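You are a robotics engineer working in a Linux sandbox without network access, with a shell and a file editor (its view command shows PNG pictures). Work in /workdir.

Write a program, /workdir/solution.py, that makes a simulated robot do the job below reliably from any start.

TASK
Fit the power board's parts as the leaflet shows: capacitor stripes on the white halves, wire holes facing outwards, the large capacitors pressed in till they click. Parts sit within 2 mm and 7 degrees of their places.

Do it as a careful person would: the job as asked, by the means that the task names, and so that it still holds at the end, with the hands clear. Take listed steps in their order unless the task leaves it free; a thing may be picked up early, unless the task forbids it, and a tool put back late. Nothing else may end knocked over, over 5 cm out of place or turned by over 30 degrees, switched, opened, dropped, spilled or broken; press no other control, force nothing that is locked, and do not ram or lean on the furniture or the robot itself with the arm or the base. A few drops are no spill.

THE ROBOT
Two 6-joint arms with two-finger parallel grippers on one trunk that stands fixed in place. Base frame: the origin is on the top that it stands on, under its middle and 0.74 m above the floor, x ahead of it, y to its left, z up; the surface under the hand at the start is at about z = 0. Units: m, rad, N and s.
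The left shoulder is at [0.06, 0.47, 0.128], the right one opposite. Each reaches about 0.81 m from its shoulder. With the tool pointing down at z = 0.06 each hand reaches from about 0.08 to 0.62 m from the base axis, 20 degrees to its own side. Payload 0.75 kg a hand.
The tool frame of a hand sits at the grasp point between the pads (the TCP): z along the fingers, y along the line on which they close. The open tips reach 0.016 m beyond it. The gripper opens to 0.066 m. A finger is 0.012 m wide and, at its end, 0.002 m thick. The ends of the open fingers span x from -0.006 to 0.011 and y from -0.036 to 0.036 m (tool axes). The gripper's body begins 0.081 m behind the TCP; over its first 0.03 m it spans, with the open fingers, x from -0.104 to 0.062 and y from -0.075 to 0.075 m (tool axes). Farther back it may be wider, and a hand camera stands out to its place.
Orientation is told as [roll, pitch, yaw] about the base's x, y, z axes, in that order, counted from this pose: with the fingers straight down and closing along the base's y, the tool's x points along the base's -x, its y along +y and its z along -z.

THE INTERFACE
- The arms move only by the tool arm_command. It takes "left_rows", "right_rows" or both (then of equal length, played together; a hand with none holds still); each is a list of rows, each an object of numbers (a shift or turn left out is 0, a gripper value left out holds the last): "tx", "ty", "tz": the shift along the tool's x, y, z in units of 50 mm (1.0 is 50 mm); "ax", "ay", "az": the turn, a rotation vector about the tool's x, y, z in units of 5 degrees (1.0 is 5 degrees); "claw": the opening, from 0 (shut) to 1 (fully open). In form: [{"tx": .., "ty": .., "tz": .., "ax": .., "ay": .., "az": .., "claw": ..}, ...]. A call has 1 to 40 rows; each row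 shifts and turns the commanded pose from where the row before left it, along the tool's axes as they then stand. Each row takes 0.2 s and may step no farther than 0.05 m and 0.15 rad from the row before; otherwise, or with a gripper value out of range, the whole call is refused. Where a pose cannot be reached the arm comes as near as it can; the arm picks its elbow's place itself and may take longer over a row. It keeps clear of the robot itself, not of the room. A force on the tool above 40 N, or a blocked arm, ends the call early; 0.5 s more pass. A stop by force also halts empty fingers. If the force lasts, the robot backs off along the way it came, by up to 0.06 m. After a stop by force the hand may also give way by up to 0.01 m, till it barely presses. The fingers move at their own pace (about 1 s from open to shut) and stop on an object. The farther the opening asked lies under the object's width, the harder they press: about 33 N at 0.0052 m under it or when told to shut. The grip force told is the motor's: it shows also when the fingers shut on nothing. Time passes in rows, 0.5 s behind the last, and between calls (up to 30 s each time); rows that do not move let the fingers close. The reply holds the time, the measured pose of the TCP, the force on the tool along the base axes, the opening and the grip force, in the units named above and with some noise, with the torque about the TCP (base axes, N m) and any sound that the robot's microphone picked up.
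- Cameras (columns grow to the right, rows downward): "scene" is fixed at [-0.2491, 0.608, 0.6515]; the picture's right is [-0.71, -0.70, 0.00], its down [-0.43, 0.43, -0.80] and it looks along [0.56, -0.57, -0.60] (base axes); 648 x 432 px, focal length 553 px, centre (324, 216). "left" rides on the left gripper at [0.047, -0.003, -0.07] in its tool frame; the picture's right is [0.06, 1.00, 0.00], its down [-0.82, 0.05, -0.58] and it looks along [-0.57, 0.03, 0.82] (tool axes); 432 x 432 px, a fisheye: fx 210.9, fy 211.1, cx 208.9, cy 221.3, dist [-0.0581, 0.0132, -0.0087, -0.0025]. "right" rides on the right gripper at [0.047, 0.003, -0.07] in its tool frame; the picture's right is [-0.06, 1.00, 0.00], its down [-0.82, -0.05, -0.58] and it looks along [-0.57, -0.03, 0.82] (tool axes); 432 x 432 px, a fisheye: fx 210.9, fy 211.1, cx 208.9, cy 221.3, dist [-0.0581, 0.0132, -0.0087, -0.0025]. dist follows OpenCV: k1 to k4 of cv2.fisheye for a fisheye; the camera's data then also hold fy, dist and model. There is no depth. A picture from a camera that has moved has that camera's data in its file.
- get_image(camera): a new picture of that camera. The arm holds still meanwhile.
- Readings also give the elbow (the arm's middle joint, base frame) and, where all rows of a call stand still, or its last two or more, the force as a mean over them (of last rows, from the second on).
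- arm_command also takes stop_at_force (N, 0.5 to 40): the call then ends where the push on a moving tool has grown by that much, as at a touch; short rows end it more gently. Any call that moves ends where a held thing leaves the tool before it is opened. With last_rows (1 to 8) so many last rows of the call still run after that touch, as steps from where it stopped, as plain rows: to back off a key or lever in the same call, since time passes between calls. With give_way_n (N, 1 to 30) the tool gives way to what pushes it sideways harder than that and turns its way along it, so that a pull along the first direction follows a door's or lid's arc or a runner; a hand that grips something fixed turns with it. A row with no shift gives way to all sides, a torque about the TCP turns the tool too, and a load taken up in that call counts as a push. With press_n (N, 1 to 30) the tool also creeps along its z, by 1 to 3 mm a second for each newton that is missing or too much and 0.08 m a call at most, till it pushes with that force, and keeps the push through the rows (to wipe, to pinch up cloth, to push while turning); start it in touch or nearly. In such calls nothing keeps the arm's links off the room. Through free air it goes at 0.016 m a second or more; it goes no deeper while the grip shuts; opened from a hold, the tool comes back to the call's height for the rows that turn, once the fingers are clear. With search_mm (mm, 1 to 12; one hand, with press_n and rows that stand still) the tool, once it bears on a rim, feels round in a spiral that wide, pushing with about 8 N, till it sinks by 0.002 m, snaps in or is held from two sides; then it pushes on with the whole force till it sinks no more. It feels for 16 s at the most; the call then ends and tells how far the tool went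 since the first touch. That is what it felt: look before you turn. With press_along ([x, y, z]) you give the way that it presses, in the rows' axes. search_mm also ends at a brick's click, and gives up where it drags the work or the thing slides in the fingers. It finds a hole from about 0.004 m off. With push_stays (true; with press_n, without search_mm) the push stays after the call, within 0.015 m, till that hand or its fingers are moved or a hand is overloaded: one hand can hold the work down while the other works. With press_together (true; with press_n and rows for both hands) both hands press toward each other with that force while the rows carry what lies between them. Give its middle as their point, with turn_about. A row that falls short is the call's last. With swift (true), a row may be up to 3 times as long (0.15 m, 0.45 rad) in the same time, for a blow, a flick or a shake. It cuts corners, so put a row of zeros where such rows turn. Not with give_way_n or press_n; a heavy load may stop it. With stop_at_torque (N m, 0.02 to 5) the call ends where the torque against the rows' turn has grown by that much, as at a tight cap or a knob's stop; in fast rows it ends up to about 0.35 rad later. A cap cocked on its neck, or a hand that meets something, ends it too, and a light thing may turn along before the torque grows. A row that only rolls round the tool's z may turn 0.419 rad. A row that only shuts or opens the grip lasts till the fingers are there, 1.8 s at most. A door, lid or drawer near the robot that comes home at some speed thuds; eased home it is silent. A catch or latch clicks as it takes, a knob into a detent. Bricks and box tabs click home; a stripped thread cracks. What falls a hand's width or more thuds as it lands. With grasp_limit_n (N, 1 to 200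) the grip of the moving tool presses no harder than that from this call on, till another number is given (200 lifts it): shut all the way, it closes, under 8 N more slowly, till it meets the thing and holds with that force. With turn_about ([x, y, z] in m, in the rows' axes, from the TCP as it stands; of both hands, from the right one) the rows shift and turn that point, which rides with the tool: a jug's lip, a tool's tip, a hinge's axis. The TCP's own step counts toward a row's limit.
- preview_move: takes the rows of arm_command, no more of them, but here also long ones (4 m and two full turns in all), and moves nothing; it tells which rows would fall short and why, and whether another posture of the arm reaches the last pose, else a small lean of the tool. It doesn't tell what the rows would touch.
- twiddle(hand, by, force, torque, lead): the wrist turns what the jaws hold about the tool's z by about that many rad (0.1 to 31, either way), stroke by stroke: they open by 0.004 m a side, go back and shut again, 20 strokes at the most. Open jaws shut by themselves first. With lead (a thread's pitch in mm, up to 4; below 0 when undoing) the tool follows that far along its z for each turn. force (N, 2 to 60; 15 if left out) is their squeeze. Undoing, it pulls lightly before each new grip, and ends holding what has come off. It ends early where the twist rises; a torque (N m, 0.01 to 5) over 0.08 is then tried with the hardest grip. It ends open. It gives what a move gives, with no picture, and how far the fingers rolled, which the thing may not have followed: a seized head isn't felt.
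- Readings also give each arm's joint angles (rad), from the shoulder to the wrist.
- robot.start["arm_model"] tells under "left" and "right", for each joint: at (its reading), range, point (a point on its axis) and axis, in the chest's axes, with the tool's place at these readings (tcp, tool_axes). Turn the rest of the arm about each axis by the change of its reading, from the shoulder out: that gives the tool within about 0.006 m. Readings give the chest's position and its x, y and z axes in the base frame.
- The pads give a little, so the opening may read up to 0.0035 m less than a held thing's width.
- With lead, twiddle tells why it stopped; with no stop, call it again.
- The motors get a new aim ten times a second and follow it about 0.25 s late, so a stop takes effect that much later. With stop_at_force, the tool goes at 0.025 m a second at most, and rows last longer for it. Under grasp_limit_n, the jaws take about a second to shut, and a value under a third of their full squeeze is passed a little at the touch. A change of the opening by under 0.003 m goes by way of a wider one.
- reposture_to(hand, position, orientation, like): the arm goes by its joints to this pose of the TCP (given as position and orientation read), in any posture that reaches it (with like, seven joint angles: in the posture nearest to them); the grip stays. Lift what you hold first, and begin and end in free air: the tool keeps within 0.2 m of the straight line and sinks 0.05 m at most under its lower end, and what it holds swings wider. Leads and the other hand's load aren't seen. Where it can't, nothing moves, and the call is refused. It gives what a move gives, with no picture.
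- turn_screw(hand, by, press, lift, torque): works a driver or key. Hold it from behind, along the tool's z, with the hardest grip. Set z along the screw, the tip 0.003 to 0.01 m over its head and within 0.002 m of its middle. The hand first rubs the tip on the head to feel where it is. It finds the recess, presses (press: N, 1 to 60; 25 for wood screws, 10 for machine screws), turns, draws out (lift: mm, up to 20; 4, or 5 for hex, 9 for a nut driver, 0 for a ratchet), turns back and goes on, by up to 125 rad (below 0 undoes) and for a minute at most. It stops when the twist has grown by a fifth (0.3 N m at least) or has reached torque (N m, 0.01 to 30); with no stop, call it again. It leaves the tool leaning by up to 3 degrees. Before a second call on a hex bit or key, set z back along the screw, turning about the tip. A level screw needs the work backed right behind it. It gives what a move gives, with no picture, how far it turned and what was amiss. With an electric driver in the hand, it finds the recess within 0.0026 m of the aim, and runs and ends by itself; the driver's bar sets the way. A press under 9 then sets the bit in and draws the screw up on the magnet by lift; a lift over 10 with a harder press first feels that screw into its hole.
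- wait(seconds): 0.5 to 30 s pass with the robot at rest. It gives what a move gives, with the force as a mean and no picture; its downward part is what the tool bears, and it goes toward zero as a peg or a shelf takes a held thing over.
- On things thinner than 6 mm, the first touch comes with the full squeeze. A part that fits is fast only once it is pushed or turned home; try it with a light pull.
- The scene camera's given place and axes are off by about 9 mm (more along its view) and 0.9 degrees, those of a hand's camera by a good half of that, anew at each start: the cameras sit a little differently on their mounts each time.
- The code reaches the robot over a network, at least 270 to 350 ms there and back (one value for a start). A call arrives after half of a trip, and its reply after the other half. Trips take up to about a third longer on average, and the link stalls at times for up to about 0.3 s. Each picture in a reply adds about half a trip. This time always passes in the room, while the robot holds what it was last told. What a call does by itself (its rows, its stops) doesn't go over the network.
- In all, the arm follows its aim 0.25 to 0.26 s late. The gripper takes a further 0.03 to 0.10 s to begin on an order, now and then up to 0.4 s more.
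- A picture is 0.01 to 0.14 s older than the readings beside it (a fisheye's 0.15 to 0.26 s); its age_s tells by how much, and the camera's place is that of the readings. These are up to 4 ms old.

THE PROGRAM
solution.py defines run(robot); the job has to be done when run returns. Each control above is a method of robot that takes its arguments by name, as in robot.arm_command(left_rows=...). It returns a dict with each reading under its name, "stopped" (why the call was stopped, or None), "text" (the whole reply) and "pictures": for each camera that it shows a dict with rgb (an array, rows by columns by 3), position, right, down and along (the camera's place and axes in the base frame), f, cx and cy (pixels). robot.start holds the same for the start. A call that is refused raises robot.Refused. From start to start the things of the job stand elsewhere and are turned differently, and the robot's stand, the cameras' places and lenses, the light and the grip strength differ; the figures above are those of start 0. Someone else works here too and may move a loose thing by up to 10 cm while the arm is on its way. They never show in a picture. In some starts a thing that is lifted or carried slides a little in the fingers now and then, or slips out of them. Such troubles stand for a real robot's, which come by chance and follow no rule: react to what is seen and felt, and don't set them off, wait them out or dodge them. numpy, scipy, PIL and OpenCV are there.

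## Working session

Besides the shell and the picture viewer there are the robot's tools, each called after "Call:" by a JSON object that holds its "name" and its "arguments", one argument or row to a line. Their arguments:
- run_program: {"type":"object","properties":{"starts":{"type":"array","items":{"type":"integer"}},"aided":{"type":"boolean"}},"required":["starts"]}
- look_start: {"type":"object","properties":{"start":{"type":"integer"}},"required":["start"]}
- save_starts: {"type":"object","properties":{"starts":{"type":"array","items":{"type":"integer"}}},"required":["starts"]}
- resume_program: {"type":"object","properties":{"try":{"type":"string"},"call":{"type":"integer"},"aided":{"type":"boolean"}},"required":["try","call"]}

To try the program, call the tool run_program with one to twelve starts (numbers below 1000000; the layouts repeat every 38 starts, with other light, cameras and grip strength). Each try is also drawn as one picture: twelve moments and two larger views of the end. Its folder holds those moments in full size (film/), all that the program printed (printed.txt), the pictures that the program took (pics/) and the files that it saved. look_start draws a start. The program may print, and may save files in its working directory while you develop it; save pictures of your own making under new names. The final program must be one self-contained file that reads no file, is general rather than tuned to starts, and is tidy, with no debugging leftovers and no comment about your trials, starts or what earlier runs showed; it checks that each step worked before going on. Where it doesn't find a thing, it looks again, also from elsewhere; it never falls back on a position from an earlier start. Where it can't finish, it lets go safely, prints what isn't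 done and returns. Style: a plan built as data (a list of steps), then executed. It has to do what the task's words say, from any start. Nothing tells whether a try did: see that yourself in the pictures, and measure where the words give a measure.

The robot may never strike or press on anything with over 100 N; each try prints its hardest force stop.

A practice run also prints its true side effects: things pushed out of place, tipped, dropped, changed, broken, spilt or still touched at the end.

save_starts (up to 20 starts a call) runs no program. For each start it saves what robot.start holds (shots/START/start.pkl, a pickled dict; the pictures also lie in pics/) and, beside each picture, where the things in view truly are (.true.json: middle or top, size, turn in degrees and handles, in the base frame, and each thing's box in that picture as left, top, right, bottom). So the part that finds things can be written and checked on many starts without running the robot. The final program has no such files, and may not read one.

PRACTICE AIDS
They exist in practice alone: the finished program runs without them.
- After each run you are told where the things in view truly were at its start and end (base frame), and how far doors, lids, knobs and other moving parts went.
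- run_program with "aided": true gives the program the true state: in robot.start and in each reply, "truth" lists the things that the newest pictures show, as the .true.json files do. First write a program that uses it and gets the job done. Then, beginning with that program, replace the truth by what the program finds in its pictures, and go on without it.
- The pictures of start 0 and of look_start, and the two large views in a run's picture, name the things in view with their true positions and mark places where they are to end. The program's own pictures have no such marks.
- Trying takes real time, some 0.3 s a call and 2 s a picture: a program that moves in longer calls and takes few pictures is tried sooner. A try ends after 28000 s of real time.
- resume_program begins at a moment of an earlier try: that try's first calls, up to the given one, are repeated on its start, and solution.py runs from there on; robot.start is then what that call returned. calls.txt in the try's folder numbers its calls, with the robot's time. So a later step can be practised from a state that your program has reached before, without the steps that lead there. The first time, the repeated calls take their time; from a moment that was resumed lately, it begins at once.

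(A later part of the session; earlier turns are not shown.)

```bash
cd /workdir; cat src/45_*.py src/46_*.py src/47_*.py
```

```text
# ---------------------------------------------------------------- what the parts look like

PIN_LENGTH = 6.0
PIN_DEPTH = PIN_LENGTH * MM
AXES = np.eye(3)
ROUND = np.array([rz(a) for a in np.arange(24) * 15 * DEG])
CUBE = np.array([R for R in (AXES[list(order)] * signs for order in itertools.permutations(range(3))
                             for signs in itertools.product((1, -1), repeat=3)) if np.linalg.det(R) > 0])
FOLD, CONTOUR, MARK, PIN = range(4)

# Each colour beside the table's grey: mean and scatter of log brightness, log red/green and
# log blue/green, and how much it tells when it is found.
COLOURS = {
    "yellow": ((0.0, 0.14, -0.8), (0.6, 0.12, 0.35), 1.0),
    "sky": ((-0.25, -0.42, 0.22), (0.55, 0.22, 0.12), 1.0),
    "blue": ((-0.45, -0.35, 0.42), (0.55, 0.24, 0.2), 1.0),
    "purple": ((-0.45, 0.38, 0.68), (0.55, 0.25, 0.35), 1.0),
    "copper": ((-0.9, 0.58, -0.55), (0.65, 0.28, 0.33), 1.0),
    "black": ((-1.6, 0.04, 0.0), (0.72, 0.2, 0.14), 0.7),
    "cream": ((0.3, 0.035, -0.075), (0.6, 0.07, 0.06), 0.3),
    "label": ((0.4, 0.02, -0.01), (0.35, 0.1, 0.1), 0.3),
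    "pale": ((0.1, 0.02, -0.02), (0.45, 0.12, 0.12), 0.4),
    "silver": ((-0.1, 0.0, 0.0), (0.5, 0.1, 0.1), 0.4),
    "bright": ((0.55, 0.03, -0.06), (0.26, 0.08, 0.08), 0.0),
    "pink": ((0.15, 0.23, 0.0), (0.5, 0.075, 0.07), 0.0),
    "steel blue": ((0.05, -0.14, 0.12), (0.5, 0.055, 0.06), 0.0),
    "socket": ((-0.4, -0.03, 0.02), (1.1, 0.17, 0.11), 1.0),
}


def spread_over(low, high, spacing):
    """The middles of about equal pieces of a span."""
    count = max(1, round((high - low) / spacing))
    return low + (np.arange(count) + 0.5) * (high - low) / count


class Model:
    """A thing's edges and coloured surfaces, put together in mm from boxes, drums, marks and pins."""

    def __init__(self, spacing=3.0):
        self.spacing = spacing
        self.boxes, self.drums, self.lines, self.spots = [], [], [], []

    def line(self, points, directions, lengths, normals, sort):
        """Adds edge points between faces with these two normals."""
        rows = np.zeros((len(points), 14))
        rows[:, :3], rows[:, 3:6], rows[:, 6:9], rows[:, 9:12] = points, directions, *normals
        rows[:, 12], rows[:, 13] = lengths, sort
        self.lines.append(rows)

    def edge(self, start, end, normals, sort=MARK):
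        start, end = np.array(start, float), np.array(end, float)
        length = np.linalg.norm(end - start)
        shares = spread_over(0, length, self.spacing / (1 + (sort == PIN))) / length
        self.line(start + shares[:, None] * (end - start), unit(end - start), length / len(shares), normals, sort)

    def circle(self, radius, z, rises, x=0.0):
        """Adds a round edge between two faces whose normals rise by these angles (degrees)."""
        angles = spread_over(0, 2 * np.pi, min(self.spacing / radius, 0.8))
        out = np.c_[np.cos(angles), np.sin(angles), 0 * angles]
        normals = [out * np.cos(rise * DEG) + UP * np.sin(rise * DEG) for rise in rises]
        self.line(out * radius + (x, 0, z), np.cross(UP, out), 2 * np.pi * radius / len(out), normals,
                  MARK if rises[0] == rises[1] else FOLD)

    def surface(self, points, normals, area, colour):
        self.spots += [[*p, *n, area / len(points), colour] for p, n in zip(*np.broadcast_arrays(points, normals))]

    def paint(self, covered, colour):
        for spot in self.spots:
            if covered(np.array(spot[:3]), np.array(spot[3:6])):
                spot[7] = colour

    def box(self, x, y, z, colour):
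        spans = np.array([x, y, z], float)
        self.boxes.append(spans)
        for a, b, c in ((0, 1, 2), (1, 2, 0), (2, 0, 1)):
            for i, j in itertools.product((0, 1), repeat=2):
                corner = AXES[a] * spans[a, i] + AXES[b] * spans[b, j]
                self.edge(*(corner + AXES[c] * end for end in spans[c]), (AXES[a] * (2 * i - 1), AXES[b] * (2 * j - 1)), FOLD)
            grid = [AXES[b] * u + AXES[c] * v for u in spread_over(*spans[b], self.spacing)
                    for v in spread_over(*spans[c], self.spacing)]
            for i in (0, 1):
                area = np.ptp(spans[b]) * np.ptp(spans[c])
                self.surface(np.array(grid) + AXES[a] * spans[a, i], AXES[a] * (2 * i - 1), area, colour)
        return self

    def drum(self, radius, z, colour, bevel=0.0):
        self.drums.append((radius, *z))
        out = ROUND[:, :, 0]
        for height in spread_over(*z, self.spacing):
            self.surface(out * radius + UP * height, out, 2 * np.pi * radius * np.ptp(z) / len(spread_over(*z, self.spacing)), colour)
        for height, facing in zip(z, (-1, 1)):
            self.circle(radius - bevel, height, (90 * facing, 45 * facing * bool(bevel)))
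            if bevel:
                self.circle(radius, height - bevel * facing, (45 * facing, 0))
            self.surface(UP[None] * height, UP * facing, np.pi * 1.5 ** 2, colour)
            for r in spread_over(1.5, radius, self.spacing):
                self.surface(out[::1 if r > 5 else 3] * r + UP * height, UP * facing, 2 * np.pi * r * self.spacing, colour)
        return self

    def patch(self, x, y, z, facing, colour):
        """A rectangular mark on a face: one of the three spans is a single number."""
        spans = np.array([np.broadcast_to(span, 2) for span in (x, y, z)], float)
        a = np.argmin(np.ptp(spans, axis=1))
        b, c, normal = (a + 1) % 3, (a + 2) % 3, AXES[a] * facing
        corners = [AXES[a] * spans[a, 0] + AXES[b] * spans[b, i] + AXES[c] * spans[c, j]
                   for i, j in ((0, 0), (1, 0), (1, 1), (0, 1))]
        for start, end in zip(corners, corners[1:] + corners[:1]):
            self.edge(start, end, (normal, normal))
        self.paint(lambda p, n: n @ normal > 0.9 and np.all((p > spans[:, 0] - 0.6) & (p < spans[:, 1] + 0.6)), None)
        grid = [AXES[a] * spans[a, 0] + AXES[b] * u + AXES[c] * v
                for u in spread_over(*spans[b], self.spacing) for v in spread_over(*spans[c], self.spacing)]
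        self.surface(np.array(grid), normal, np.ptp(spans[b]) * np.ptp(spans[c]), colour)
        return self

    def dot(self, radius, z, colour, x=0.0):
        """A round mark on a top face."""
        self.circle(radius, z, (90, 90), x)
        self.paint(lambda p, n: n[2] > 0.9 and np.linalg.norm(p - (x, 0, z)) < radius + 0.4, colour)
        return self

    def stripe(self, radii, z, bevel, degrees, colour):
        """A stripe up a drum's +x side and over its shoulder."""
        for out in (rz(sign * degrees * DEG)[:, 0] for sign in (-1, 1)):
            self.edge(*(out * radii[1] + UP * height for height in (z[0], z[1] - bevel)), (out, out))
            self.edge(*(out * radius + UP * z[1] for radius in (radii[0], radii[1] - bevel)), (UP, UP))
        self.paint(lambda p, n: p[2] > z[0] and p[0] > np.cos(degrees * DEG) * np.hypot(p[0], p[1]), colour)
        return self

    def pins(self, places):
        for x, y in places:
            self.edge((x, y, -0.5), (x, y, 0.5 - PIN_LENGTH), (0 * UP, 0 * UP), PIN)
        return self

    @cached_property
    def edges(self):
        """Points, directions, the two faces' normals, lengths and sorts, without buried points."""
        rows = np.vstack(self.lines)
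        rows = rows[~self.covered(rows[:, :3] + 0.6 * (rows[:, 6:9] + rows[:, 9:12]), 0 * UP)].astype(np.float32)
        return rows[:, :3], rows[:, 3:6], rows[:, 6:9], rows[:, 9:12], rows[:, 12], rows[:, 13].astype(int)

    @cached_property
    def faces(self):
        """The surfaces' points, normals, areas and colour numbers, without buried points."""
        rows = np.array([spot[:7] + [list(COLOURS).index(spot[7])] for spot in self.spots if spot[7]], np.float32)
        rows = rows[~self.covered(rows[:, :3] + 0.6 * rows[:, 3:6], 0 * UP)]
        return rows[:, :3], rows[:, 3:6], rows[:, 6], rows[:, 7].astype(int)

    def covered(self, points, ways):
        """Whether the ways that start at these points pass through the thing."""
        ways = np.where(abs(ways) < 1e-6, np.float32(1e-6), ways)
        hit = False
        for spans in self.boxes:
            near, far = ((spans[:, i].astype(np.float32) + inset - points) / ways for i, inset in ((0, 0.3), (1, -0.3)))
            low, high = np.minimum(near, far), np.maximum(near, far)
            enter = np.maximum(np.maximum(low[..., 0], low[..., 1]), np.maximum(low[..., 2], 0))
            hit = hit | (enter < np.minimum(np.minimum(high[..., 0], high[..., 1]), np.minimum(high[..., 2], 1)))
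        (x, y, z), (u, v, w) = np.moveaxis(points, -1, 0), np.moveaxis(ways, -1, 0)
        for radius, bottom, top in self.drums:
            speed = u * u + v * v
            nearest = -(x * u + y * v) / speed
            half = np.sqrt(np.maximum(nearest ** 2 - (x * x + y * y - (radius - 0.3) ** 2) / speed, 0))
            near, far = (bottom + 0.3 - z) / w, (top - 0.3 - z) / w
            enter = np.maximum(np.maximum(nearest - half, np.minimum(near, far)), 0)
            hit = hit | (enter < np.minimum(np.minimum(nearest + half, np.maximum(near, far)), 1))
        return hit

    def outline(self, eyes):
        """The edges as seen from these eyes (mm): points, directions, lengths, sorts, and which are in sight."""
        points, directions, first, second, lengths, sorts = self.edges
        grazing = np.linalg.norm(eyes, axis=1)[:, None] * np.where(sorts == MARK, 0.22, 0.06)
        first, second = (eyes @ n.T > (points * n).sum(1) + grazing for n in (first, second))
        points, directions, lengths = [np.broadcast_to(points, (len(eyes), *points.shape))], [directions], [lengths]
        facing, sorts = [first | second | (sorts == PIN)], [sorts + (first != second)]
        for radius, bottom, top in self.drums:
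            heights = spread_over(bottom, top, self.spacing)
            half = np.arccos(np.minimum(radius / np.maximum(np.hypot(eyes[:, 0], eyes[:, 1]), 1e-6), 1))
            angles = np.repeat(np.arctan2(eyes[:, 1], eyes[:, 0])[:, None] + half[:, None] * [-1, 1], len(heights), 1)
            ring = np.broadcast_arrays(radius * np.cos(angles), radius * np.sin(angles), np.tile(heights, 2))
            points.append(np.stack(ring, -1).astype(np.float32))
            directions.append(np.tile(UP, (2 * len(heights), 1)))
            lengths.append(np.full(2 * len(heights), (top - bottom) / len(heights)))
            facing.append(np.broadcast_to(half[:, None] > 0, angles.shape))
            sorts.append(np.full(angles.shape, CONTOUR))
        points = np.concatenate(points, 1)
        seen = np.concatenate(facing, 1) & ~self.covered(points, eyes[:, None] - points)
        return points, np.concatenate(directions), np.concatenate(lengths), np.concatenate(sorts, 1), seen


def capacitor(radius, height, colour):
    bevel, lid = 0.076 * radius, 0.682 * radius
    model = Model().drum(radius, (0, height), colour, bevel).stripe((lid, radius), (3.5, height), bevel, 29, "pale")
    return model.dot(lid, height, "silver")


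def terminal():
    model = Model(2.5).box((-11.4, 11.4), (-5.8, 5.8), (0, 16.8), "sky")
    for x in (-7.62, 0, 7.62):
        model.dot(2.5, 16.8, None, x).patch((x - 2.1, x + 2.1), -5.8, (3.3, 9.7), -1, "socket")
    return model


def heat_sink():
    model = Model(4).box((-17, 17), (-1.6, 1.6), (0, 37.6), "black").box((-8, 8), (-6.3, -1.6), (2.4, 22.4), "black")
    for x in (-16.8, -13.5, -10.2, 10.2, 13.5, 16.8):
        model.box((x - 0.6, x + 0.6), (-6.3, 6.3), (0, 37.6), "black")
    for rows in model.lines:
        between_fins = (abs(rows[:, 0]) > 9) & (abs(rows[:, 0]) < 17.3)
        rows[between_fins, 12] *= 0.3
    return model.patch((-2.2, 2.2), -6.3, (14.3, 18.7), -1, "silver")


def transformer():
    model = Model(4).box((-20.1, 20.1), (-17.1, 17.1), (0, 21.8), "blue").box((-13.4, 13.4), (-15, 15), (21.8, 27.9), "blue")
    return model.patch((-10.9, 10.9), (-12.4, 12.4), 27.9, 1, "label").patch((-19.3, -15), (-13.4, 13.4), 21.8, 1, "yellow")


MODELS = {
    "film capacitor": Model().box((-13, 13), (-5.3, 5.3), (0, 18.9), "yellow"),
    "buzzer": Model(2.5).drum(8.8, (0, 13.7), "black").dot(1.5, 13.7, "silver"),
    "screw terminal": terminal(),
    "choke": Model().drum(9.9, (0, 3), "black").drum(9.2, (3, 19), "copper").drum(9.9, (19, 21.9), "black"),
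    "small capacitor": capacitor(7.9, 24.7, "purple"),
    "power relay": Model().box((-6.4, 6.4), (-14.5, 14.5), (0, 24.8), "cream").patch((-5.1, 5.1), (9, 12.6), 24.8, 1, "black"),
    "transformer": transformer(),
    "heat sink": heat_sink(),
    "large capacitor": capacitor(12.4, 39.7, "black"),
}

UNPOLARISED = ("film capacitor", "buzzer", "choke")


class Kind:
    """One sort of part. Its frame lies in the middle of its underside, with the pins along -z."""

    def __init__(self, name):
        self.name, self.pins = name, pin_points(name)
        self.model = MODELS[name].pins(PINS[name])
        self.round = not self.model.boxes
        self.turns = (0, 180) if name in UNPOLARISED else (0,)
        corners = np.array([[(-r, r), (-r, r), z] for r, *z in self.model.drums] + self.model.boxes)
        low, high = corners[..., 0].min(0), corners[..., 1].max(0)
        self.size, self.middle = (high - low) * MM, (high + low) / 2 * MM
        self.radius = np.linalg.norm(self.size) / 2
        self.shoulder = self.size[2] if self.round else self.model.boxes[0][2, 1] * MM
        spans = [(self.pins[:, i].min() / MM - 0.7, self.pins[:, i].max() / MM + 0.7) for i in (0, 1)]
        self.body = column(high[0], (0, high[2])) if self.round else box(*zip(low, high))
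        self.solids = self.body + box(*spans, (-PIN_LENGTH, 0))

    def grips(self):
        """The spins of the lines along which fingers may close on it, each with how far aside from its middle."""
        if self.name == "heat sink":
            return [(0, 0.0), (90, -0.0135), (90, 0.0135)]
        return [(spin, 0.0) for spin in range(0, 180, 30 if self.round else 90)]

    def lowest(self, R):
        """How far the part reaches below its middle in each of these turns."""
        up = R[:, 2]
        reach = abs(up) @ self.size / 2
        if self.round:
            reach = np.hypot(up[:, 0], up[:, 1]) * self.size[0] / 2 + abs(up[:, 2]) * self.size[2] / 2
        return np.maximum(reach, (up @ (self.middle + UP * PIN_DEPTH - self.pins).T).max(1))


KINDS = {name: Kind(name) for name in MODELS}


class Part:
    """A part with its pose: in the room, or in the tool frame of the arm that holds it."""

    def __init__(self, kind, pose):
        self.kind, self.pose, self.odds = kind, pose, {kind.name: 1.0}
        self.holder, self.fitted = None, False
        self.width, self.measured, self.passes, self.troubles = 0.0, False, 0, 0

    @property
    def loose(self):
        return not self.holder and not self.fitted

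    @property
    def foot(self):
        """The height of its lowest point."""
        return self.centre[2] - self.kind.lowest(self.pose[None, :3, :3])[0]
< truncated lines 286-324 >
...ine: x, y, the normal, and a weight from 0 to 1."""
    least = np.maximum(least * level, 2.2 * np.percentile(strength, 30))
    y, x = np.nonzero((strength > least) & allowed)
    normal = np.c_[np.cos(across[y, x]), np.sin(across[y, x])]
    places, peak = np.c_[x, y], strength[y, x]
    before, after = sample(strength, places - normal), sample(strength, places + normal)
    places = places + normal * ((before - after) / np.minimum(before - 2 * peak + after, -1e-9) / 2)[:, None]
    return np.c_[places, normal, peak ** 2 / (peak ** 2 + (1.5 * least[y, x]) ** 2)][(peak >= before) & (peak > after)]


def edges_and_lines(rgb):
    """A picture's edge points and the points of its thin lines, as crests tells them."""
    level = cv2.GaussianBlur(rgb.mean(-1), (0, 0), 2) + 30
    gx, gy = slopes(cv2.GaussianBlur(rgb, (0, 0), 0.9))
    xx, xy, yy = ((a * b).mean(-1) for a, b in ((gx, gx), (gx, gy), (gy, gy)))
    edges = crests(np.sqrt((xx + yy + np.hypot(xx - yy, 2 * xy)) / 2), np.arctan2(2 * xy, xx - yy) / 2, level, 0.01)
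    gx, gy = slopes(cv2.GaussianBlur(rgb.mean(-1), (0, 0), 1.1))
    (xx, xy), (_, yy) = slopes(gx), slopes(gy)
    bend = (abs(xx + yy) + np.hypot(xx - yy, 2 * xy)) / 2
    across = np.arctan2(2 * xy, xx - yy) / 2 + np.pi / 2 * (xx + yy < 0)
    return edges, crests(bend, across, level, 0.003, np.hypot(gx, gy) < 1.3 * bend)


class Glimpse:
    """The piece of a picture around one place, redrawn without the lens' bend, with its features and colours.

    All is told in one frame: that of the room, or that of a tool. The picture may have slid
    by about `slide`. If it is `swayed`, its camera shares an unknown shift with other glimpses.
    Colours need `lenience` where the hand shades them or the board tints them.
    """

    def __init__(self, view, centre, radius, slide, frame=np.eye(4), swayed=False, blockers=Solids(), lenience=1):
        camera = inverse(frame) @ view.pose
        self.eye, self.sway, self.slide = camera[:3, 3], swayed * frame[:3, :3].T, slide
        self.distance = np.linalg.norm(centre - self.eye)
        along = (centre - self.eye) / self.distance
        right = unit(np.cross(camera[:3, 1], along))
        self.axes = np.stack([right, np.cross(along, right), along], 1)
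        self.focal = 1.25 * view.focal[0]
        self.half = int(min(self.focal * radius / self.distance, 170))
        grid = np.arange(-self.half, self.half + 1) / self.focal
        rays = unit(np.stack(np.broadcast_arrays(grid, grid[:, None], 1.0), -1)) @ self.axes.T
        uv = view.pixels(self.eye + rays, camera).astype(np.float32)
        self.rgb = cv2.remap(view.rgb.astype(np.float32), uv, None, cv2.INTER_CUBIC).clip(0, 255)
        tint = tints(cv2.GaussianBlur(self.rgb, (0, 0), 0.8), view.grey)
        self.matches = np.stack([likeness(tint, colour, lenience) * (1 + telling) - 1
                                 for colour, telling in zip(COLOURS, TELLING.tolist())])
        coarse = rays[::3, ::3]
        blockers = (view.blockers + blockers).at(inverse(frame))
        depth = blockers.in_cone(self.eye, along, 1.5 * self.half / self.focal).first_hit(self.eye, coarse.reshape(-1, 3))
        depth = np.minimum(depth.reshape(coarse.shape[:2]), 9) * view.shows(uv[::3, ::3])
        depth[[0, -1]] = depth[:, [0, -1]] = 0
        self.depth = cv2.erode(depth, np.ones((2, 2)), anchor=(0, 0)) / MM
        edges, lines = edges_and_lines(self.rgb)
        self.features = np.vstack([[[1e4, 1e4, 1, 0, 0]], edges, lines]).astype(np.float32)
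        self.nearest = np.stack(self._lookups(edges, 1) + self._lookups(lines, 1 + len(edges)))

    def _lookups(self, features, first):
        """For each direction and pixel, the number of the nearest feature that runs about that way."""
        size, maps = 2 * self.half + 1, []
        x, y = np.rint(features[:, :2]).clip(0, size - 1).astype(int).T
        for angle in np.arange(DIRECTIONS) * np.pi / DIRECTIONS:
            chosen = np.nonzero(abs(features[:, 2:4] @ [np.cos(angle), np.sin(angle)]) > np.cos(27 * DEG))[0]
            numbers = np.zeros((size, size), np.int32)
            numbers[y[chosen], x[chosen]] = chosen + first
            labels = cv2.distanceTransformWithLabels((numbers == 0).astype(np.uint8), cv2.DIST_L2, 3,
                                                     labelType=cv2.DIST_LABEL_PIXEL)[1]
            maps.append(np.r_[0, numbers[numbers > 0]].astype(np.int32)[labels])
        return maps

    def closeness(self, reach):
        """For each direction and pixel, how near and strong a feature is, from 0 to 1."""
        x, y, _, _, weight = self.features.T
        steps = np.arange(2 * self.half + 1, dtype=np.float32)
        squared = (x[self.nearest] - steps) ** 2 + (y[self.nearest] - steps[:, None]) ** 2
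        return weight[self.nearest] / (1 + squared / reach ** 2) ** 2

    def project(self, X):
        """The pixels of points in the view's axes (mm), and whether nothing blocks them."""
        uv = X[..., :2] * (self.focal / np.maximum(X[..., 2:], 1)) + self.half
        cells = uv.clip(0, 2 * self.half).astype(int) // 3
        return uv, self.depth[cells[..., 1], cells[..., 0]] > np.sqrt((X * X).sum(-1)) - 1.5

    def edge_points(self, model, R, eyes):
        """The edge points in sight, for the model's turns into this view and the eye's places in the model's
        frame: the guess's number, the place, the pixel, the normal, the lookup, the length and the sort."""
        points, directions, lengths, sorts, seen = model.outline(eyes)
        X = (points - eyes[:, None]) @ R.transpose(0, 2, 1)
        uv, free = self.project(X)
        h, n = np.nonzero(seen & free)
        X, T, sorts = X[h, n], (directions.astype(np.float32) @ R.transpose(0, 2, 1))[h, n], sorts[h, n]
        run = T[:, :2] - X[:, :2] / X[:, 2:] * T[:, 2:]
        short = np.hypot(run[:, 0], run[:, 1]) + 1e-6
        normal = np.c_[-run[:, 1], run[:, 0]] / short[:, None]
        sector = np.rint(np.arctan2(normal[:, 1], normal[:, 0]) * DIRECTIONS / np.pi).astype(int) % DIRECTIONS
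        return h, X, uv[h, n], normal, sector + DIRECTIONS * (sorts == PIN), lengths[n] * short * self.focal / X[:, 2], sorts

    def pair(self, uv, normal, lookup):
        """Pairs edge points with features: the miss across the edge, the whole distance, and a weight."""
        x, y = np.rint(uv).astype(int).T
        feature = self.features[self.nearest[lookup, y, x]]
        way = feature[:, :2] - uv
        miss = (way * normal).sum(1)
        distance = np.maximum(abs(miss), np.hypot(way[:, 0], way[:, 1]) - 0.8)
        return miss, distance, feature[:, 4] * (normal * feature[:, 2:4]).sum(1) ** 8

    def surface_points(self, model, R, eyes):
        """The surface points in sight: the guess's number, the pixel, the colour and the area."""
        points, normals, areas, colours = model.faces
        facing = eyes @ normals.T - (points * normals).sum(1)
        h, n = np.nonzero(facing > 0)
        ways = eyes[h] - points[n]
        X = -np.einsum("pij,pj->pi", R[h], ways)
        uv, free = self.project(X)
        free &= ~model.covered(points[n], ways)
        h, n = h[free], n[free]
        return h, uv[free], colours[n], areas[n] * facing[h, n] * self.focal ** 2 / X[free, 2] ** 3


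class Fits:
    """Many guesses at one part's pose, which are drawn towards the edges in some glimpses.

    A guess has these unknowns: a turn and a shift, the cameras' common sway, and each picture's slide.
    """

    AREA_WORTH = 0.12
    PULL = np.array([0.5, 1.0, 1.0, 1.5])
    WORTH = np.array([0.8, 1.0, 1.5, 3.0])
    EXPECTED = np.array([0.25, 0.4, 0.35, 0.15])

    def __init__(self, kind, glimpses, R, centre, doubt, sway=2 * MM):
        """Doubt tells how far the turns about and the shifts along the frame's axes may be off."""
        self.kind, self.glimpses, self.R = kind, glimpses, np.array(R, float).reshape(-1, 3, 3)
        count = len(self.R)
        others = np.r_[[sway] * 3, np.repeat([glimpse.slide for glimpse in glimpses], 2)]
        self.firmness = np.c_[np.broadcast_to(doubt, (count, 6)), np.tile(others, (count, 1))] ** -2.0
        self.centre, self.strayed = np.broadcast_to(centre, (count, 3)).copy(), np.zeros_like(self.firmness)
        self.bonus, self.score, self.share = np.zeros((3, count))

    def keep(self, index):
        for name in ("R", "centre", "firmness", "strayed", "bonus", "score", "share"):
            setattr(self, name, getattr(self, name)[index])
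        return self

    def vary(self, changes):
        """Replaces each guess by copies of it that are turned in their own axes."""
        count = len(self.R)
        self.keep(np.repeat(np.arange(count), len(changes)))
        self.R = self.R @ np.tile(changes, (count, 1, 1))
        return self

    def shake(self, copies, angle, distance):
        """Replaces each guess by itself and by copies that are a little off, as far as the doubts allow.

        Swayed cameras go along with the shift in z, since they can't tell it from their own.
        """
        count = len(self.R)
        self.keep(np.repeat(np.arange(count), copies))
        spread = np.minimum(np.r_[[angle] * 3, np.ones(3) * distance], self.firmness[:, :6] ** -0.5)
        steps = np.random.default_rng(0).normal(size=spread.shape) * spread * (np.arange(count * copies) % copies > 0)[:, None]
        self.strayed[:, 9:] *= ~steps.any(1)[:, None]
        return self._move(np.c_[steps, steps[:, 5:] * self.glimpses[-1].sway[2], 0 * self.strayed[:, 9:]])

    def _move(self, steps):
        self.R, self.centre, self.strayed = turns(steps[:, :3]) @ self.R, self.centre + steps[:, 3:6], self.strayed + steps
        return self

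    def pose(self, i=0):
        return pose(self.R[i], self.centre[i] - self.R[i] @ self.kind.middle)

    def stance(self, number):
        """The guesses as one glimpse sees them: model, turns and the eye's places in the model's frame (mm)."""
        glimpse, slid = self.glimpses[number], self.strayed[:, 9 + 2 * number:11 + 2 * number]
        way = glimpse.eye + self.strayed[:, 6:9] @ glimpse.sway.T - slid @ glimpse.axes[:, :2].T - self.centre
        eyes = (np.einsum("hij,hi->hj", self.R, way) + self.kind.middle) / MM
        return self.kind.model, (glimpse.axes.T @ self.R).astype(np.float32), eyes.astype(np.float32)

    def scan(self, shifts, count):
        """Moves each guess by the one of these shifts that suits it best, and keeps that many guesses."""
        guesses = len(self.R)
        score = self.bonus[:, None] - ((self.strayed[:, None, 3:6] + shifts) ** 2 * self.firmness[:, None, 3:6]).sum(-1)
        for number, glimpse in enumerate(self.glimpses):
            slid = np.rint(shifts @ glimpse.axes[:, :2] * glimpse.focal / glimpse.distance).astype(int)
            rim = abs(slid).max() + 1
            maps = np.concatenate([glimpse.closeness(4.0 * 0.14 / glimpse.distance), glimpse.matches])
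            maps = np.pad(maps, ((0, 0), (rim, rim), (rim, rim)))
            steps = np.array([1, maps.shape[2]])
            h, _, uv, _, lookup, length, sort = glimpse.edge_points(*self.stance(number))
            g, spots, colour, area = glimpse.surface_points(*self.stance(number))
            score -= np.bincount(h, length * (self.WORTH * self.EXPECTED)[sort], guesses)[:, None]
            places = (np.rint(np.vstack([uv, spots])).astype(int) + rim) @ steps + np.r_[lookup, colour + 2 * DIRECTIONS] * maps[0].size
            worth = np.r_[length * self.WORTH[sort], area * self.AREA_WORTH].astype(np.float32)
            table = csr_array((worth, (np.r_[h, g], places)), (guesses, maps.size))
            score += np.stack([table @ np.roll(maps.ravel(), -step) for step in slid @ steps], 1)
        steps = np.zeros_like(self.strayed)
        steps[:, 3:6] = shifts[score.argmax(1)]
        return self._move(steps).keep(np.argsort(-score.max(1))[:count])

    def draw(self, *reaches):
        """One step for each reach: the distance in pixels up to which a feature pulls."""
        count, size = self.strayed.shape
        damping = np.diag(np.r_[[0.25] * 3, [0.006] * (size - 3)] ** -2.0)
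        for reach in reaches:
            A, b = self.firmness[:, :, None] * np.eye(size), -self.firmness * self.strayed
            for number, glimpse in enumerate(self.glimpses):
                model, R, eyes = self.stance(number)
                h, X, uv, normal, lookup, length, sort = glimpse.edge_points(model, R, eyes)
                miss, distance, weight = glimpse.pair(uv, normal, lookup)
                slope = np.c_[normal, -(normal * X[:, :2]).sum(1) / X[:, 2]] * (glimpse.focal / X[:, 2:] / MM)
                lever = X * MM - np.einsum("hij,hj->hi", R, self.kind.middle - eyes * MM)[h]
                push, twist = slope @ glimpse.axes.T, np.cross(lever, slope) @ glimpse.axes.T
                weight = weight * length * self.PULL[sort] / (1 + (distance / reach) ** 2) ** 2
                rows = np.zeros((count, np.bincount(h, minlength=1).max() + 1, 12))
                rows[h, np.arange(len(h)) - np.searchsorted(h, h)] = (
                    np.c_[twist, push, -push @ glimpse.sway, slope[:, :2], miss] * (np.sqrt(weight / 6) / max(reach / 2, 0.6))[:, None])
                product, used = rows.transpose(0, 2, 1) @ rows, np.r_[:9, 9 + 2 * number:11 + 2 * number]
                A[:, used[:, None], used] += product[:, :11, :11]
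                b[:, used] += product[:, :11, 11]
            self._move(np.linalg.solve(A + damping, b[..., None])[..., 0])
        return self

    def rank(self, reach, count):
        """Scores the guesses and keeps that many of the best, leaving out those that are alike."""
        score, most = self.bonus - (self.firmness * self.strayed ** 2).sum(1), 1e-6
        for number, glimpse in enumerate(self.glimpses):
            h, _, uv, normal, lookup, length, sort = glimpse.edge_points(*self.stance(number))
            _, distance, weight = glimpse.pair(uv, normal, lookup)
            found, length = weight * np.exp(-(distance / reach) ** 2), length * self.WORTH[sort]
            score = score + np.bincount(h, length * (found - self.EXPECTED[sort]), len(score))
            most = most + np.bincount(h, length * (1 - self.EXPECTED[sort]), len(score))
            h, uv, colour, area = glimpse.surface_points(*self.stance(number))
            x, y = np.rint(uv).astype(int).T
            score = score + self.AREA_WORTH * np.bincount(h, area * glimpse.matches[colour, y, x], len(score))
            most = most + self.AREA_WORTH * np.bincount(h, area * TELLING[colour], len(score))
        self.score, self.share, kept = score, score / most, []
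        for i in np.argsort(-score):
            turned, away = np.einsum("hij,ij->h", self.R[kept], self.R[i]), abs(self.centre[kept] - self.centre[i])
            if not ((turned > 2.98) & (away.max(1, initial=0) < 0.002)).any():
                kept.append(i)
            if len(kept) == count:
                break
        return self.keep(kept)
```

```bash
cd /workdir; cat src/50_*.py src/60_*.py src/62_*.py
```

```text
# ---------------------------------------------------------------- finding things on the table

BLOCK_TOP = 0.012
HALF_TURNS = np.array([AXES, rz(np.pi), rx(np.pi), ry(np.pi)])
SPINS = np.array([flip @ spin for flip in HALF_TURNS[::2] for spin in ROUND])
FLAT = np.array([spin @ R for R in (AXES, rx(np.pi), *(r(a * DEG) for r in (rx, ry) for a in (90, -90))) for spin in ROUND])
ASLANT = np.array([heading @ ry(tilt * DEG) @ spin
                   for spin in ROUND[:12:2] for tilt in (20, 45, 70, 90) for heading in ROUND[::2]])
HOLDER = (box((-120, 120), (-72, 72), (-22, 0.5)) + box((-120, -98), (-72, 72), (0, 6)) + box((98, 120), (-72, 72), (0, 6)))
STAND = prism(rectangle((0, 195), (-211, 211), 0), rectangle((128, 195), (-211, 211), 267))

# The colours by which the parts stand out from the table.
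SIGNS = {
    ("yellow",): ["film capacitor"],
    ("sky",): ["screw terminal"],
    ("blue",): ["transformer"],
    ("purple",): ["small capacitor"],
    ("bright",): ["power relay"],
    ("black", "copper"): ["buzzer", "choke", "heat sink", "large capacitor"],
}


def alike(name):
    """The kinds that have the same colour as this one."""
    return next(names for names in SIGNS.values() if name in names)


def disc(radius, step, axes=(0, 1)):
    """Shifts that fill a disc in the plane of two axes."""
    steps = np.arange(-round(radius / step), round(radius / step) + 1) * step
    return np.array([(a, b) for a in steps for b in steps if np.hypot(a, b) < radius + step / 2]) @ AXES[list(axes)]


def fit_resting(kind, glimpses, centre, floors):
    """The likeliest pose of a part that lies, stands or leans near a point."""
    R = FLAT[np.r_[0, 24, 96:120]] if kind.round else FLAT
    upright = R[R[:, 2, 2] > 0.9]
    sunk = [floor for floor in floors if floor > 0]
    heights = [floor + kind.lowest(R) for floor in floors] + [np.full(len(upright), floor + kind.middle[2]) for floor in sunk]
    R, heights = np.vstack([R] * len(floors) + [upright] * len(sunk)), np.concatenate(heights)
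    flat = Fits(kind, glimpses, R, centre * [1, 1, 0] + heights[:, None] * UP, [0.02, 0.02, 0.5, 0.01, 0.01, 0.0007])
    flat.bonus = -40.0 * (R[:, 2, 2] < -0.9)
    flat.scan(disc(0.012, 0.002), 30).draw(3, 2).scan(disc(0.0045, 0.0015), 20).draw(2, 1.5).rank(1.5, 6)
    if kind.round:
        flat.vary(ROUND).draw(3, 2).rank(1.5, 10)
    flat.shake(4, 0.08, 0.0015).draw(2, 1.5, 1.2, 1).rank(1, 8)
    if flat.share[0] < -0.1:
        return flat
    R = ASLANT[:36] if kind.round else ASLANT
    aslant = Fits(kind, glimpses, R, centre * [1, 1, 0] + (min(floors) + kind.lowest(R))[:, None] * UP, [0.5] * 3 + [0.01, 0.01, 0.004])
    aslant.scan(disc(0.012, 0.002), 30).draw(5, 3, 2).scan(disc(0.0045, 0.0015), 20).draw(3, 2).rank(1.8, 3)
    aslant.vary(SPINS if kind.round else CUBE)
    aslant.bonus = -40.0 * (aslant.R[:, 2, 2] < -0.3)
    aslant.draw(3, 2).rank(1.5, 6).shake(5, 0.08, 0.002).draw(2.5, 1.5, 1.2, 1).rank(1, 8)
    return aslant if aslant.score[0] > 1.12 * abs(flat.score[0]) + 5 else flat


def fit_held(kind, glimpses, guess):
    """The likeliest pose of a part between the pads, in the tool's frame. It may have slid, or be the other way round."""
    swings = np.array([ry(angle * DEG) @ guess[:3, :3] for angle in (0, -12, 12, -25, 25, -45, 45, 90)])
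    fits = Fits(kind, glimpses, swings, moved(guess, kind.middle) * [1, 0, 1], [0.1, 0.2, 0.1, 0.005, 0.0007, 0.006])
    fits.vary(HALF_TURNS[::2] if kind.round else HALF_TURNS).shake(2, 0, 0)
    fits.strayed[:, 6:9] = np.random.default_rng(0).normal(size=(len(fits.R), 3)) * 0.0015
    fits.scan(disc(0.008, 0.002, (0, 2)), 24).draw(6, 4, 3, 2).rank(1.8, 2)
    for ways in (SPINS[::2], ROUND) if kind.round else (HALF_TURNS, HALF_TURNS[:2]):
        fits.vary(ways).draw(4, 3, 2).rank(1.5, 3).shake(14, 0.07, (0.001, 0.001, 0.0035)).draw(5, 3, 2, 1.5).rank(1.2, 2)
    return fits.shake(8, 0.04, (0.0005, 0.0005, 0.0015)).draw(3, 2, 1.5, 1.2, 1, 0.8).rank(1, 4)


class Mosaic:
    """The table from above, put together from pictures on a level plane."""

    STEP = 0.0025
    XS, YS = np.arange(-0.08, 0.7, STEP), np.arange(-0.68, 0.58, STEP)

    def __init__(self, views, height):
        self.points = np.stack(np.broadcast_arrays(self.XS[:, None], self.YS, height), -1)
        colours, weights = np.zeros(self.points.shape), np.zeros(self.points.shape[:2])
        for view in views:
            near = np.linalg.norm(self.points - view.pose[:3, 3], axis=-1) < 0.42
            points = self.points[near]
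            weight = view.worth(points)
            colours[near] += weight[:, None] * sample(view.rgb.astype(np.float32), view.pixels(points)) / view.grey
            weights[near] += weight
        self.seen = weights > 0.1
        colours = np.where(self.seen[..., None], colours / np.maximum(weights, 0.1)[..., None], 1)
        self.tint = tints(140 * colours, np.full(3, 140.0)).astype(np.float32)

    def blocks(self, colour):
        """The pose and half sizes (mm) of each big rectangle of a colour."""
        mask = cv2.morphologyEx((likeness(self.tint, colour) > 0.5).astype(np.uint8), cv2.MORPH_OPEN, np.ones((5, 5)))
        mask = cv2.morphologyEx(mask, cv2.MORPH_CLOSE, np.ones((3, 3)))
        for outline in cv2.findContours(mask, cv2.RETR_EXTERNAL, cv2.CHAIN_APPROX_SIMPLE)[0]:
            if cv2.contourArea(outline) * self.STEP ** 2 > 0.006:
                (x, y), sizes, angle = cv2.minAreaRect(np.ascontiguousarray(outline[..., ::-1]))
                middle = (self.XS[0] + x * self.STEP, self.YS[0] + y * self.STEP, 0)
                yield pose(rz(angle * DEG), middle), np.array(sizes) * self.STEP / MM / 2 + 1

    def stands(self):
        """The poses of the leaflets' stands, found by the edges of their pale feet."""
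        light = cv2.GaussianBlur(self.tint[..., 0], (0, 0), 1)
        pale = cv2.dilate(light * (abs(self.tint[..., 1]) < 0.12), np.ones((7, 7))) > 0.12
        dy, dx = (np.clip(g, -0.05, 0.05) * cv2.erode(self.seen.astype(np.float32), np.ones((5, 5))) * pale for g in slopes(light))
        yaws, scores = np.arange(-6, 6.1, 0.5) * DEG, []
        for yaw in yaws:
            front, sides = np.zeros((2, 181, 181), np.float32)
            corners = np.array([(0.12, -0.21, 0), (0, -0.21, 0), (0, 0.21, 0), (0.12, 0.21, 0)]) @ rz(yaw).T
            ends = np.rint(corners[:, 1::-1] / self.STEP + 90).astype(int).tolist()
            for kernel, i, value in ((sides, 0, 1), (front, 1, 1), (sides, 2, -1)):
                cv2.line(kernel, ends[i], ends[i + 1], value)
            scores.append(sum(cv2.filter2D(g, -1, k, borderType=cv2.BORDER_CONSTANT) for g, k in ((dx, front), (dy, sides))))
        scores = np.array(scores) * ((self.XS > 0.42) & (self.XS < 0.62))[:, None]
        while scores.max() > 2:
            k, i, j = np.unravel_index(scores.argmax(), scores.shape)
            yield pose(rz(yaws[k]), (self.XS[i], self.YS[j], 0))
            scores[..., abs(self.YS - self.YS[j]) < 0.48] = 0

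    def sign(self, colours):
        """How much each place looks like one of these colours. All that isn't pink amid pink counts as black."""
        signs = [likeness(self.tint, colour) for colour in colours]
        if "black" in colours:
            pink = cv2.GaussianBlur(likeness(self.tint, "pink"), (0, 0), 0.7)
            signs.append(cv2.morphologyEx(pink, cv2.MORPH_BLACKHAT, np.ones((15, 15))))
        return cv2.morphologyEx(np.max(signs, 0), cv2.MORPH_TOPHAT, np.ones((27, 27)))


def find_fixtures(views):
    """The parts' blocks, and the solid things on which no part of this job lies."""
    mosaic = Mosaic(views, BLOCK_TOP)
    blocks = together(box((-a, a), (-b, b), (0, 12)).at(M) for M, (a, b) in mosaic.blocks("pink"))
    foreign = together(STAND.at(M) for M in Mosaic(views, 0.003).stands())
    for M, (a, b) in mosaic.blocks("steel blue"):
        foreign += (box((-a, a), (-b, b), (0, 12)) + box((12 - a, a - 12), (12 - b, b - 12), (0, 42))).at(M)
    return blocks, foreign


def best_views(views, point, count):
    """Good pictures of a point that look from different sides."""
    worth = np.array([view.worth(point[None])[0] for view in views])
    sights = unit(np.array([point - view.pose[:3, 3] for view in views]))
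    chosen = []
    while len(chosen) < count and worth.max() > 0.5:
        chosen.append(views[worth.argmax()])
        worth = worth * np.minimum(np.arccos(np.minimum(sights @ sights[worth.argmax()], 1)) / 0.5, 1) ** 2
    return chosen


def identify(views, point, names, floors, blockers=Solids()):
    """The part near a point: the likeliest of these kinds, with the odds of each."""
    glimpses = [Glimpse(view, point, 0.046, MM, blockers=blockers, lenience=1 + (floors == [BOARD_TOP])) for view in views]
    options = [fit_resting(KINDS[name], glimpses, point, floors) for name in names]
    best = max(options, key=lambda fits: fits.score[0] * abs(fits.share[0]))
    part = Part(best.kind, best.pose())
    part.odds = {fits.kind.name: fits.share[0] * (1 if fits is best else 0.7) for fits in options}
    return part


def find_parts(views, names, floors_at):
    """All that may be a part of these kinds. floors_at tells the heights on which one may lie at a point."""
    mosaics, options, found = [Mosaic(views, height) for height in (0.013, 0.027)], [], []
    for colours, kinds in SIGNS.items():
        sign = cv2.GaussianBlur(np.max([mosaic.sign(colours) for mosaic in mosaics], 0), (0, 0), 2)
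        peaks = (sign == cv2.dilate(sign, np.ones((11, 11)))) & (sign > 0.4)
        kinds = [name for name in kinds if name in names]
        for point in filter(floors_at, mosaics[0].points[peaks]):
            chosen = best_views(views, point, 3)
            if kinds and chosen:
                options.append(identify(chosen, point, kinds, floors_at(point)))
    for part in sorted(options, key=lambda part: -part.certainty * np.sqrt(part.kind.radius)):
        if part.certainty > 0.05 and floors_at(part.centre) and part.solids().gap(together(p.solids() for p in found)) > -0.004:
            found.append(part)
    return found


# ---------------------------------------------------------------- the two arms in the room

def leaning(tilt, azimuth):
    """The turn that tips the upright by tilt towards an azimuth."""
    return rz(azimuth) @ ry(tilt) @ rz(-azimuth)


SIGHT = ry(-10 * DEG) @ UP
LOOKS = [(tilt, leaning(tilt * DEG, azimuth * DEG) @ pointing(yaw * DEG))
         for tilt in (0, 15, 30, 45) for azimuth in range(0, 360 if tilt else 1, 45) for yaw in range(0, 360, 45)]
UNSEEN = (prism(rectangle((430, 800), (-800, 300), 0), rectangle((625, 800), (-800, 300), 270))
          + box((-100, 900), (-500, 600), (0, 55)))


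class Cell:
    """Both arms, and what is known of the things around them."""

    def __init__(self, robot):
        self.robot = robot
        self.arms = [Arm(side, robot) for side in SIDE]
        self.fixtures, self.screens = UNSEEN + BEYOND, Solids()
        self.parts = []

    def other(self, arm):
        return self.arms[1 - self.arms.index(arm)]

    def held(self, *arms):
        """The part that one of these arms holds, or None."""
        return next((part for part in self.parts if part.holder in arms), None)

    def solids(self, holder=None, without=None):
        """The parts that an arm holds, or else those that no arm holds."""
        return together(part.solids() for part in self.parts if part.holder is holder and part is not without)

    def scenery(self, without=None):
        return TABLE + POST + self.fixtures + self.solids(None, without)

    def carried(self, arm, opening=0.0):
        return hand(max(opening, arm.opening)) + self.solids(arm)

    def body(self, arm):
        return together(arm.bodies(arm.at, self.carried(arm))) + arm.base

    def look(self, arm):
        """A picture from an arm's camera, with the robot and the fixtures known to block its sight."""
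        view, other = arm.look(), self.other(arm)
        view.block((fingers(arm.opening) + PALM[[0, 2, 3]]).at(arm.here()) + arm.bodies(arm.at, Solids())[1])
        view.block(together(other.bodies(other.at, hand(other.opening))) + arm.base + other.base + POST + self.screens)
        return view

    def go(self, arm, goal, opening=None, rest=0):
        """Takes an arm to a posture if there is a clear way, and tells whether there was."""
        obstacles = self.scenery() + self.body(self.other(arm))
        cramped = opening and clearance(arm, arm.at, self.carried(arm, opening), obstacles) < 0.003
        early = None if cramped else opening
        way = find_way(arm, goal, self.carried(arm, early or 0.0), obstacles)
        if way:
            arm.follow(way, early, rest)
            if arm.aim_guessed:
                arm.take_aim(arm.aim)
            if cramped:
                arm.grip(opening)
        return bool(way)

    def travel(self, arm, goal, opening=None, rest=0):
        """Takes an arm to a posture by a clear way. The other one makes room, unless it holds a part."""
        if goal is None:
            raise Trouble(f"the {arm.side} arm does not reach far enough")
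        other = self.other(arm)
        stays = self.held(other) or self.is_parked(other)
        room = clearance(arm, goal, self.carried(arm, opening or 0.0), self.body(other))
        if (stays or room > 0.05) and self.go(arm, goal, opening, rest):
            return
        self.park(arm if stays else other)
        if not self.go(arm, goal, opening, rest):
            raise Trouble(f"no clear way for the {arm.side} arm")

    @staticmethod
    def parking(arm):
        return arm.joints(pose(pointing(), (0.27, 0.37 * SIDE[arm.side], 0.2)))

    def is_parked(self, arm):
        return effort(arm.at, self.parking(arm)) < 0.2

    def park(self, arm):
        for mover in (arm, self.other(arm), arm):
            if not self.is_parked(arm) and not self.is_parked(mover):
                self.go(mover, self.parking(mover))
        if not self.is_parked(arm):
            raise Trouble(f"no clear way back for the {arm.side} arm")

    def viewpoints(self, arm, target, distance, shun=()):
        """Free postures that show a point to an arm's camera from above, but unlike the shunned views."""
        options, before = [], [unit(target - view.pose[:3, 3]) for view in shun]
        for tilt, R in LOOKS:
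            sight = R @ SIGHT
            q = arm.reach(pose(R, target - sight * distance - R @ arm.mount[:3, 3]))
            if q is not None:
                alike = sum(max(0.0, 45 - np.arccos(min(sight @ d, 1.0)) / DEG) for d in before)
                options.append((effort(arm.at, q) + 3 * np.arccos(-sight[2]) ** 2 + 0.02 * tilt + 0.15 * alike, q))
        scenery, carried = self.scenery(), self.carried(arm, FULL_OPENING)
        for _, q in sorted(options, key=lambda option: option[0]):
            if clearance(arm, q, carried, scenery) > 0.012:
                yield q

    def look_at(self, arm, target, distance, shun=()):
        """A picture of a point from about that far, taken with the fingers wide open, or None."""
        for farther in (1, 1.3):
            for q in self.viewpoints(arm, np.array(target), distance * farther, shun):
                self.travel(arm, q, FULL_OPENING, rest=2)
                return self.look(arm)
        return None

    def nearest_arm(self, point):
        return min(self.arms, key=lambda arm: np.linalg.norm(arm.shoulder - point))


# ---------------------------------------------------------------- looking round

# Yaw, pitch and roll (degrees), distance and aim beside the board's middle (m), for the right arm.
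CALIBRATION_POSES = [(150, 20, 0, 0.09, 0, -0.04), (110, -10, 15, 0.11, 0, 0.02), (70, 25, -20, 0.1, -0.02, -0.04),
                     (30, -15, 20, 0.09, 0.02, 0), (0, 10, 0, 0.13, 0, -0.03), (20, 30, 10, 0.08, 0, -0.05),
                     (-80, 0, 35, 0.1, 0, -0.03)]
# Points that spread over each arm's half of the table, for the left arm.
SURVEY_POINTS = [(0.34, 0.08), (0.48, 0.08), (0.48, 0.24), (0.48, 0.4), (0.34, 0.42), (0.34, 0.24),
                 (0.2, 0.36), (0.2, 0.22), (0.06, 0.24), (0.12, 0.08)]
WORK_AREA = box((-50, 680), (-440, 565), (-10, 100))
SURE = 0.25


def speck(point):
    return box((0, 1), (0, 1), (7, 8)).at(shift(*point[:2]))


class Bench(Cell):
    """Finds the board, the fixtures and the parts."""

    def __init__(self, robot):
        super().__init__(robot)
        self.calibration, self.pattern, self.board_in_doubt = None, None, False
        self.blocks, self.foreign = Solids(), Solids()

    @property
    def board(self):
        return self.calibration.board

    def move_board(self, board):
        """Notes a new pose of the board, with its holder and the parts in it."""
        for part in self.parts:
            if part.fitted:
                part.pose = board @ inverse(self.board) @ part.pose
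        self.calibration.board = board
        self.screens = HOLDER.at(board) + self.blocks + self.foreign
        self.fixtures = self.screens + BEYOND

    def track_board(self, view):
        """Makes sure from a hand's picture that the board is where it was, and follows small shifts."""
        held = self.solids(view.arm).at(view.arm.here())
        board, agreed = self.pattern.refine(view, self.board, self.solids() + held)
        if agreed < 0.52:
            self.board_in_doubt = True
            raise Trouble("the board does not show where it was")
        self.move_board(board)

    def find_board(self):
        """Looks for the board anew, from above and from changing sides."""
        arm, views = next(arm for arm in self.arms[::-1] if not self.held(arm)), []
        for _ in range(4):
            before = self.board
            view = self.look_at(arm, before[:3, 3], 0.21, views)
            if view:
                views.append(view)
                board, agreed = self.pattern.search(view, before, self.solids())
                if agreed > 0.4:
                    self.move_board(board)
                    if agreed > 0.52 and apart(before, board)[0] < 0.01:
                        self.board_in_doubt = False
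                        return
        raise Trouble("the board was not found again")

    def board_aims(self):
        """Points at which to look for the board, the likeliest first."""
        if self.calibration:
            return [self.board[:3, 3]] * 4
        guesses = board_guesses(View(self.robot.get_image(camera="scene")["pictures"]["scene"]))
        return [M[:3, 3] for M in guesses[:1]] + [(x, y, BOARD_TOP) for x in (0.25, 0.36) for y in (0, 0.12, -0.12)]

    def sight_board(self, arm):
        """Takes pictures till one shows the board's holes."""
        aims, shun = self.board_aims(), []
        for _ in range(10):
            view = self.look_at(arm, aims[0], 0.19, shun) if aims else None
            guesses = board_guesses(view) if view else []
            for guess in guesses:
                calibration = self.calibration or Calibration(self.arms, guess)
                if calibration.add(view, 0.06 if self.calibration else 0.02):
                    self.calibration = calibration
                    return
            aims, shun = [M[:3, 3] for M in guesses[:1]] + aims[1:], shun[-1:] + [view] * bool(view)
        raise Trouble(f"the {arm.side} camera did not find the board")

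    def calibration_postures(self, arm):
        """Postures that show the board from many sides. The tool leans where the board is far."""
        for yaw, pitch, roll, distance, dx, dy in CALIBRATION_POSES:
            for lean in (0, 8, 16, 24):
                R = rx(arm.sign * lean * DEG) @ pointing(arm.sign * yaw * DEG, pitch * DEG, arm.sign * roll * DEG)
                point = self.board[:3, 3] + (dx, arm.sign * dy, 0) - R @ ry(-27 * DEG) @ UP * distance
                q = arm.reach(pose(R, np.maximum(point, (-1, -1, 0.085))))
                if q is not None and clearance(arm, q, self.carried(arm), self.scenery()) > -0.006:
                    yield q
                    break

    def calibrate(self):
        """Learns the board's pose and the arms' errors from views of the board."""
        for arm in self.arms:
            self.park(arm)
        for arm in self.arms:
            self.sight_board(arm)
            count = 1
            for q in self.calibration_postures(arm):
                self.travel(arm, q, rest=3)
                count += self.calibration.add(self.look(arm), 0.03 if count < 2 else 0.014)
            self.park(arm)
            if count < 3:
                raise Trouble(f"the {arm.side} camera saw too little of the board")
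        self.pattern = BoardPattern(self.calibration.views(), self.board)

    def floors_at(self, point):
        """The heights on which a part may lie at a point: none where it can't be one of this job's."""
        here = speck(point)
        mounts = column(62, (0, 90)) + together(
            (column(122, (-128, 0)) + box((-250, 0), (-118, 118), (-128, 0))).at(shift(*arm.shoulder)) for arm in self.arms)
        if WORK_AREA.gap(here) > 0 or (self.foreign + mounts).gap(here) < -0.002:
            return []
        rooms = {BLOCK_TOP: self.blocks.gap(here), BOARD_TOP: HOLDER.at(self.board).gap(here)}
        beneath = [height for height, room in rooms.items() if room < 0.012]
        reach = abs(moved(inverse(self.board), point)[:2]) - (0.1, 0.05)
        return beneath if reach.max() < 0 else [0.0] + beneath

    def pictures_of(self, points, distance):
        views = [self.look_at(self.nearest_arm((x, y, 0)), (x, y, 0), distance) for x, y in points]
        return [view for view in views if view]

    def survey(self):
        """Looks over the whole table for the fixtures and the loose parts."""
        views = []
        for arm in self.arms:
            views += self.pictures_of([(x, y * SIDE[arm.side]) for x, y in SURVEY_POINTS], 0.24)
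            self.park(arm)
        if not self.blocks.corners.size:
            self.blocks, self.foreign = find_fixtures(views)
            self.move_board(self.board)
            for view in views:
                view.block(self.screens)
        holder = HOLDER.at(self.board)
        self.renew(views, list(KINDS), lambda point: holder.gap(speck(point)) > -0.002)

    def search(self, name, point):
        """Looks round a point for the parts that look like one kind."""
        steps = np.array([(0, 0), (0.08, 0), (0, 0.08), (-0.08, 0), (0, -0.08)])
        views = self.pictures_of(np.clip(point[:2] + steps, (0.05, -0.4), (0.55, 0.5)), 0.2)
        self.renew(views, alike(name), lambda other: np.linalg.norm((other - point)[:2]) < 0.18)

    def renew(self, views, names, covered):
        """Replaces the loose parts of these kinds in a region by those that the pictures show."""
        self.parts = [part for part in self.parts if not (part.loose and part.kind.name in names and covered(part.centre))]
        known, holder = self.solids(), HOLDER.at(self.board)
        for part in find_parts(views, names, lambda point: covered(point) and known.gap(speck(point)) > 0 and self.floors_at(point)):
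            on_board = holder.gap(speck(part.centre)) < -0.002
            if part.solids().gap(known) > -0.004 and (part.certainty > SURE or not on_board):
                self.parts.append(part)

    def examine(self, part):
        """Takes a close look at what may be a part, and notes what is there instead of it."""
        self.parts.remove(part)
        neighbours, point = self.solids(), part.centre
        self.parts.append(part)
        views = []
        for _ in range(2):
            views += filter(None, [self.look_at(self.nearest_arm(point), point, 0.14, views)])
        self.parts.remove(part)
        if views:
            found = identify(views, point, alike(part.kind.name), self.floors_at(point) or [0.0], neighbours)
            if found.certainty > SURE:
                found.odds = {found.kind.name: found.certainty}
                self.parts.append(found)
                return found
        return None

    def locate(self, name, wanted):
        """A loose part of a kind of which so many are left: one on the board, else the leftmost. It looks ever wider."""
        def precedence(part):
            return self.floors_at(part.centre) == [BOARD_TOP], part.centre[1]

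        lost = []
        for widen in (lambda: [self.search(name, point) for point in lost], self.survey, None):
            while hopes := sorted((part for part in self.parts if part.loose and part.odds.get(name, 0) > 0.05),
                                  key=lambda part: -part.odds[name]):
                part = max([part for part in hopes[:wanted] if part.odds[name] > SURE] or hopes[:1], key=precedence)
                found = self.examine(part)
                if found and found.kind.name == name:
                    return found
                if not found and part.certainty > SURE:
                    lost.append(part.centre)
            if widen:
                widen()
        raise Trouble(f"no {name} was found")
```

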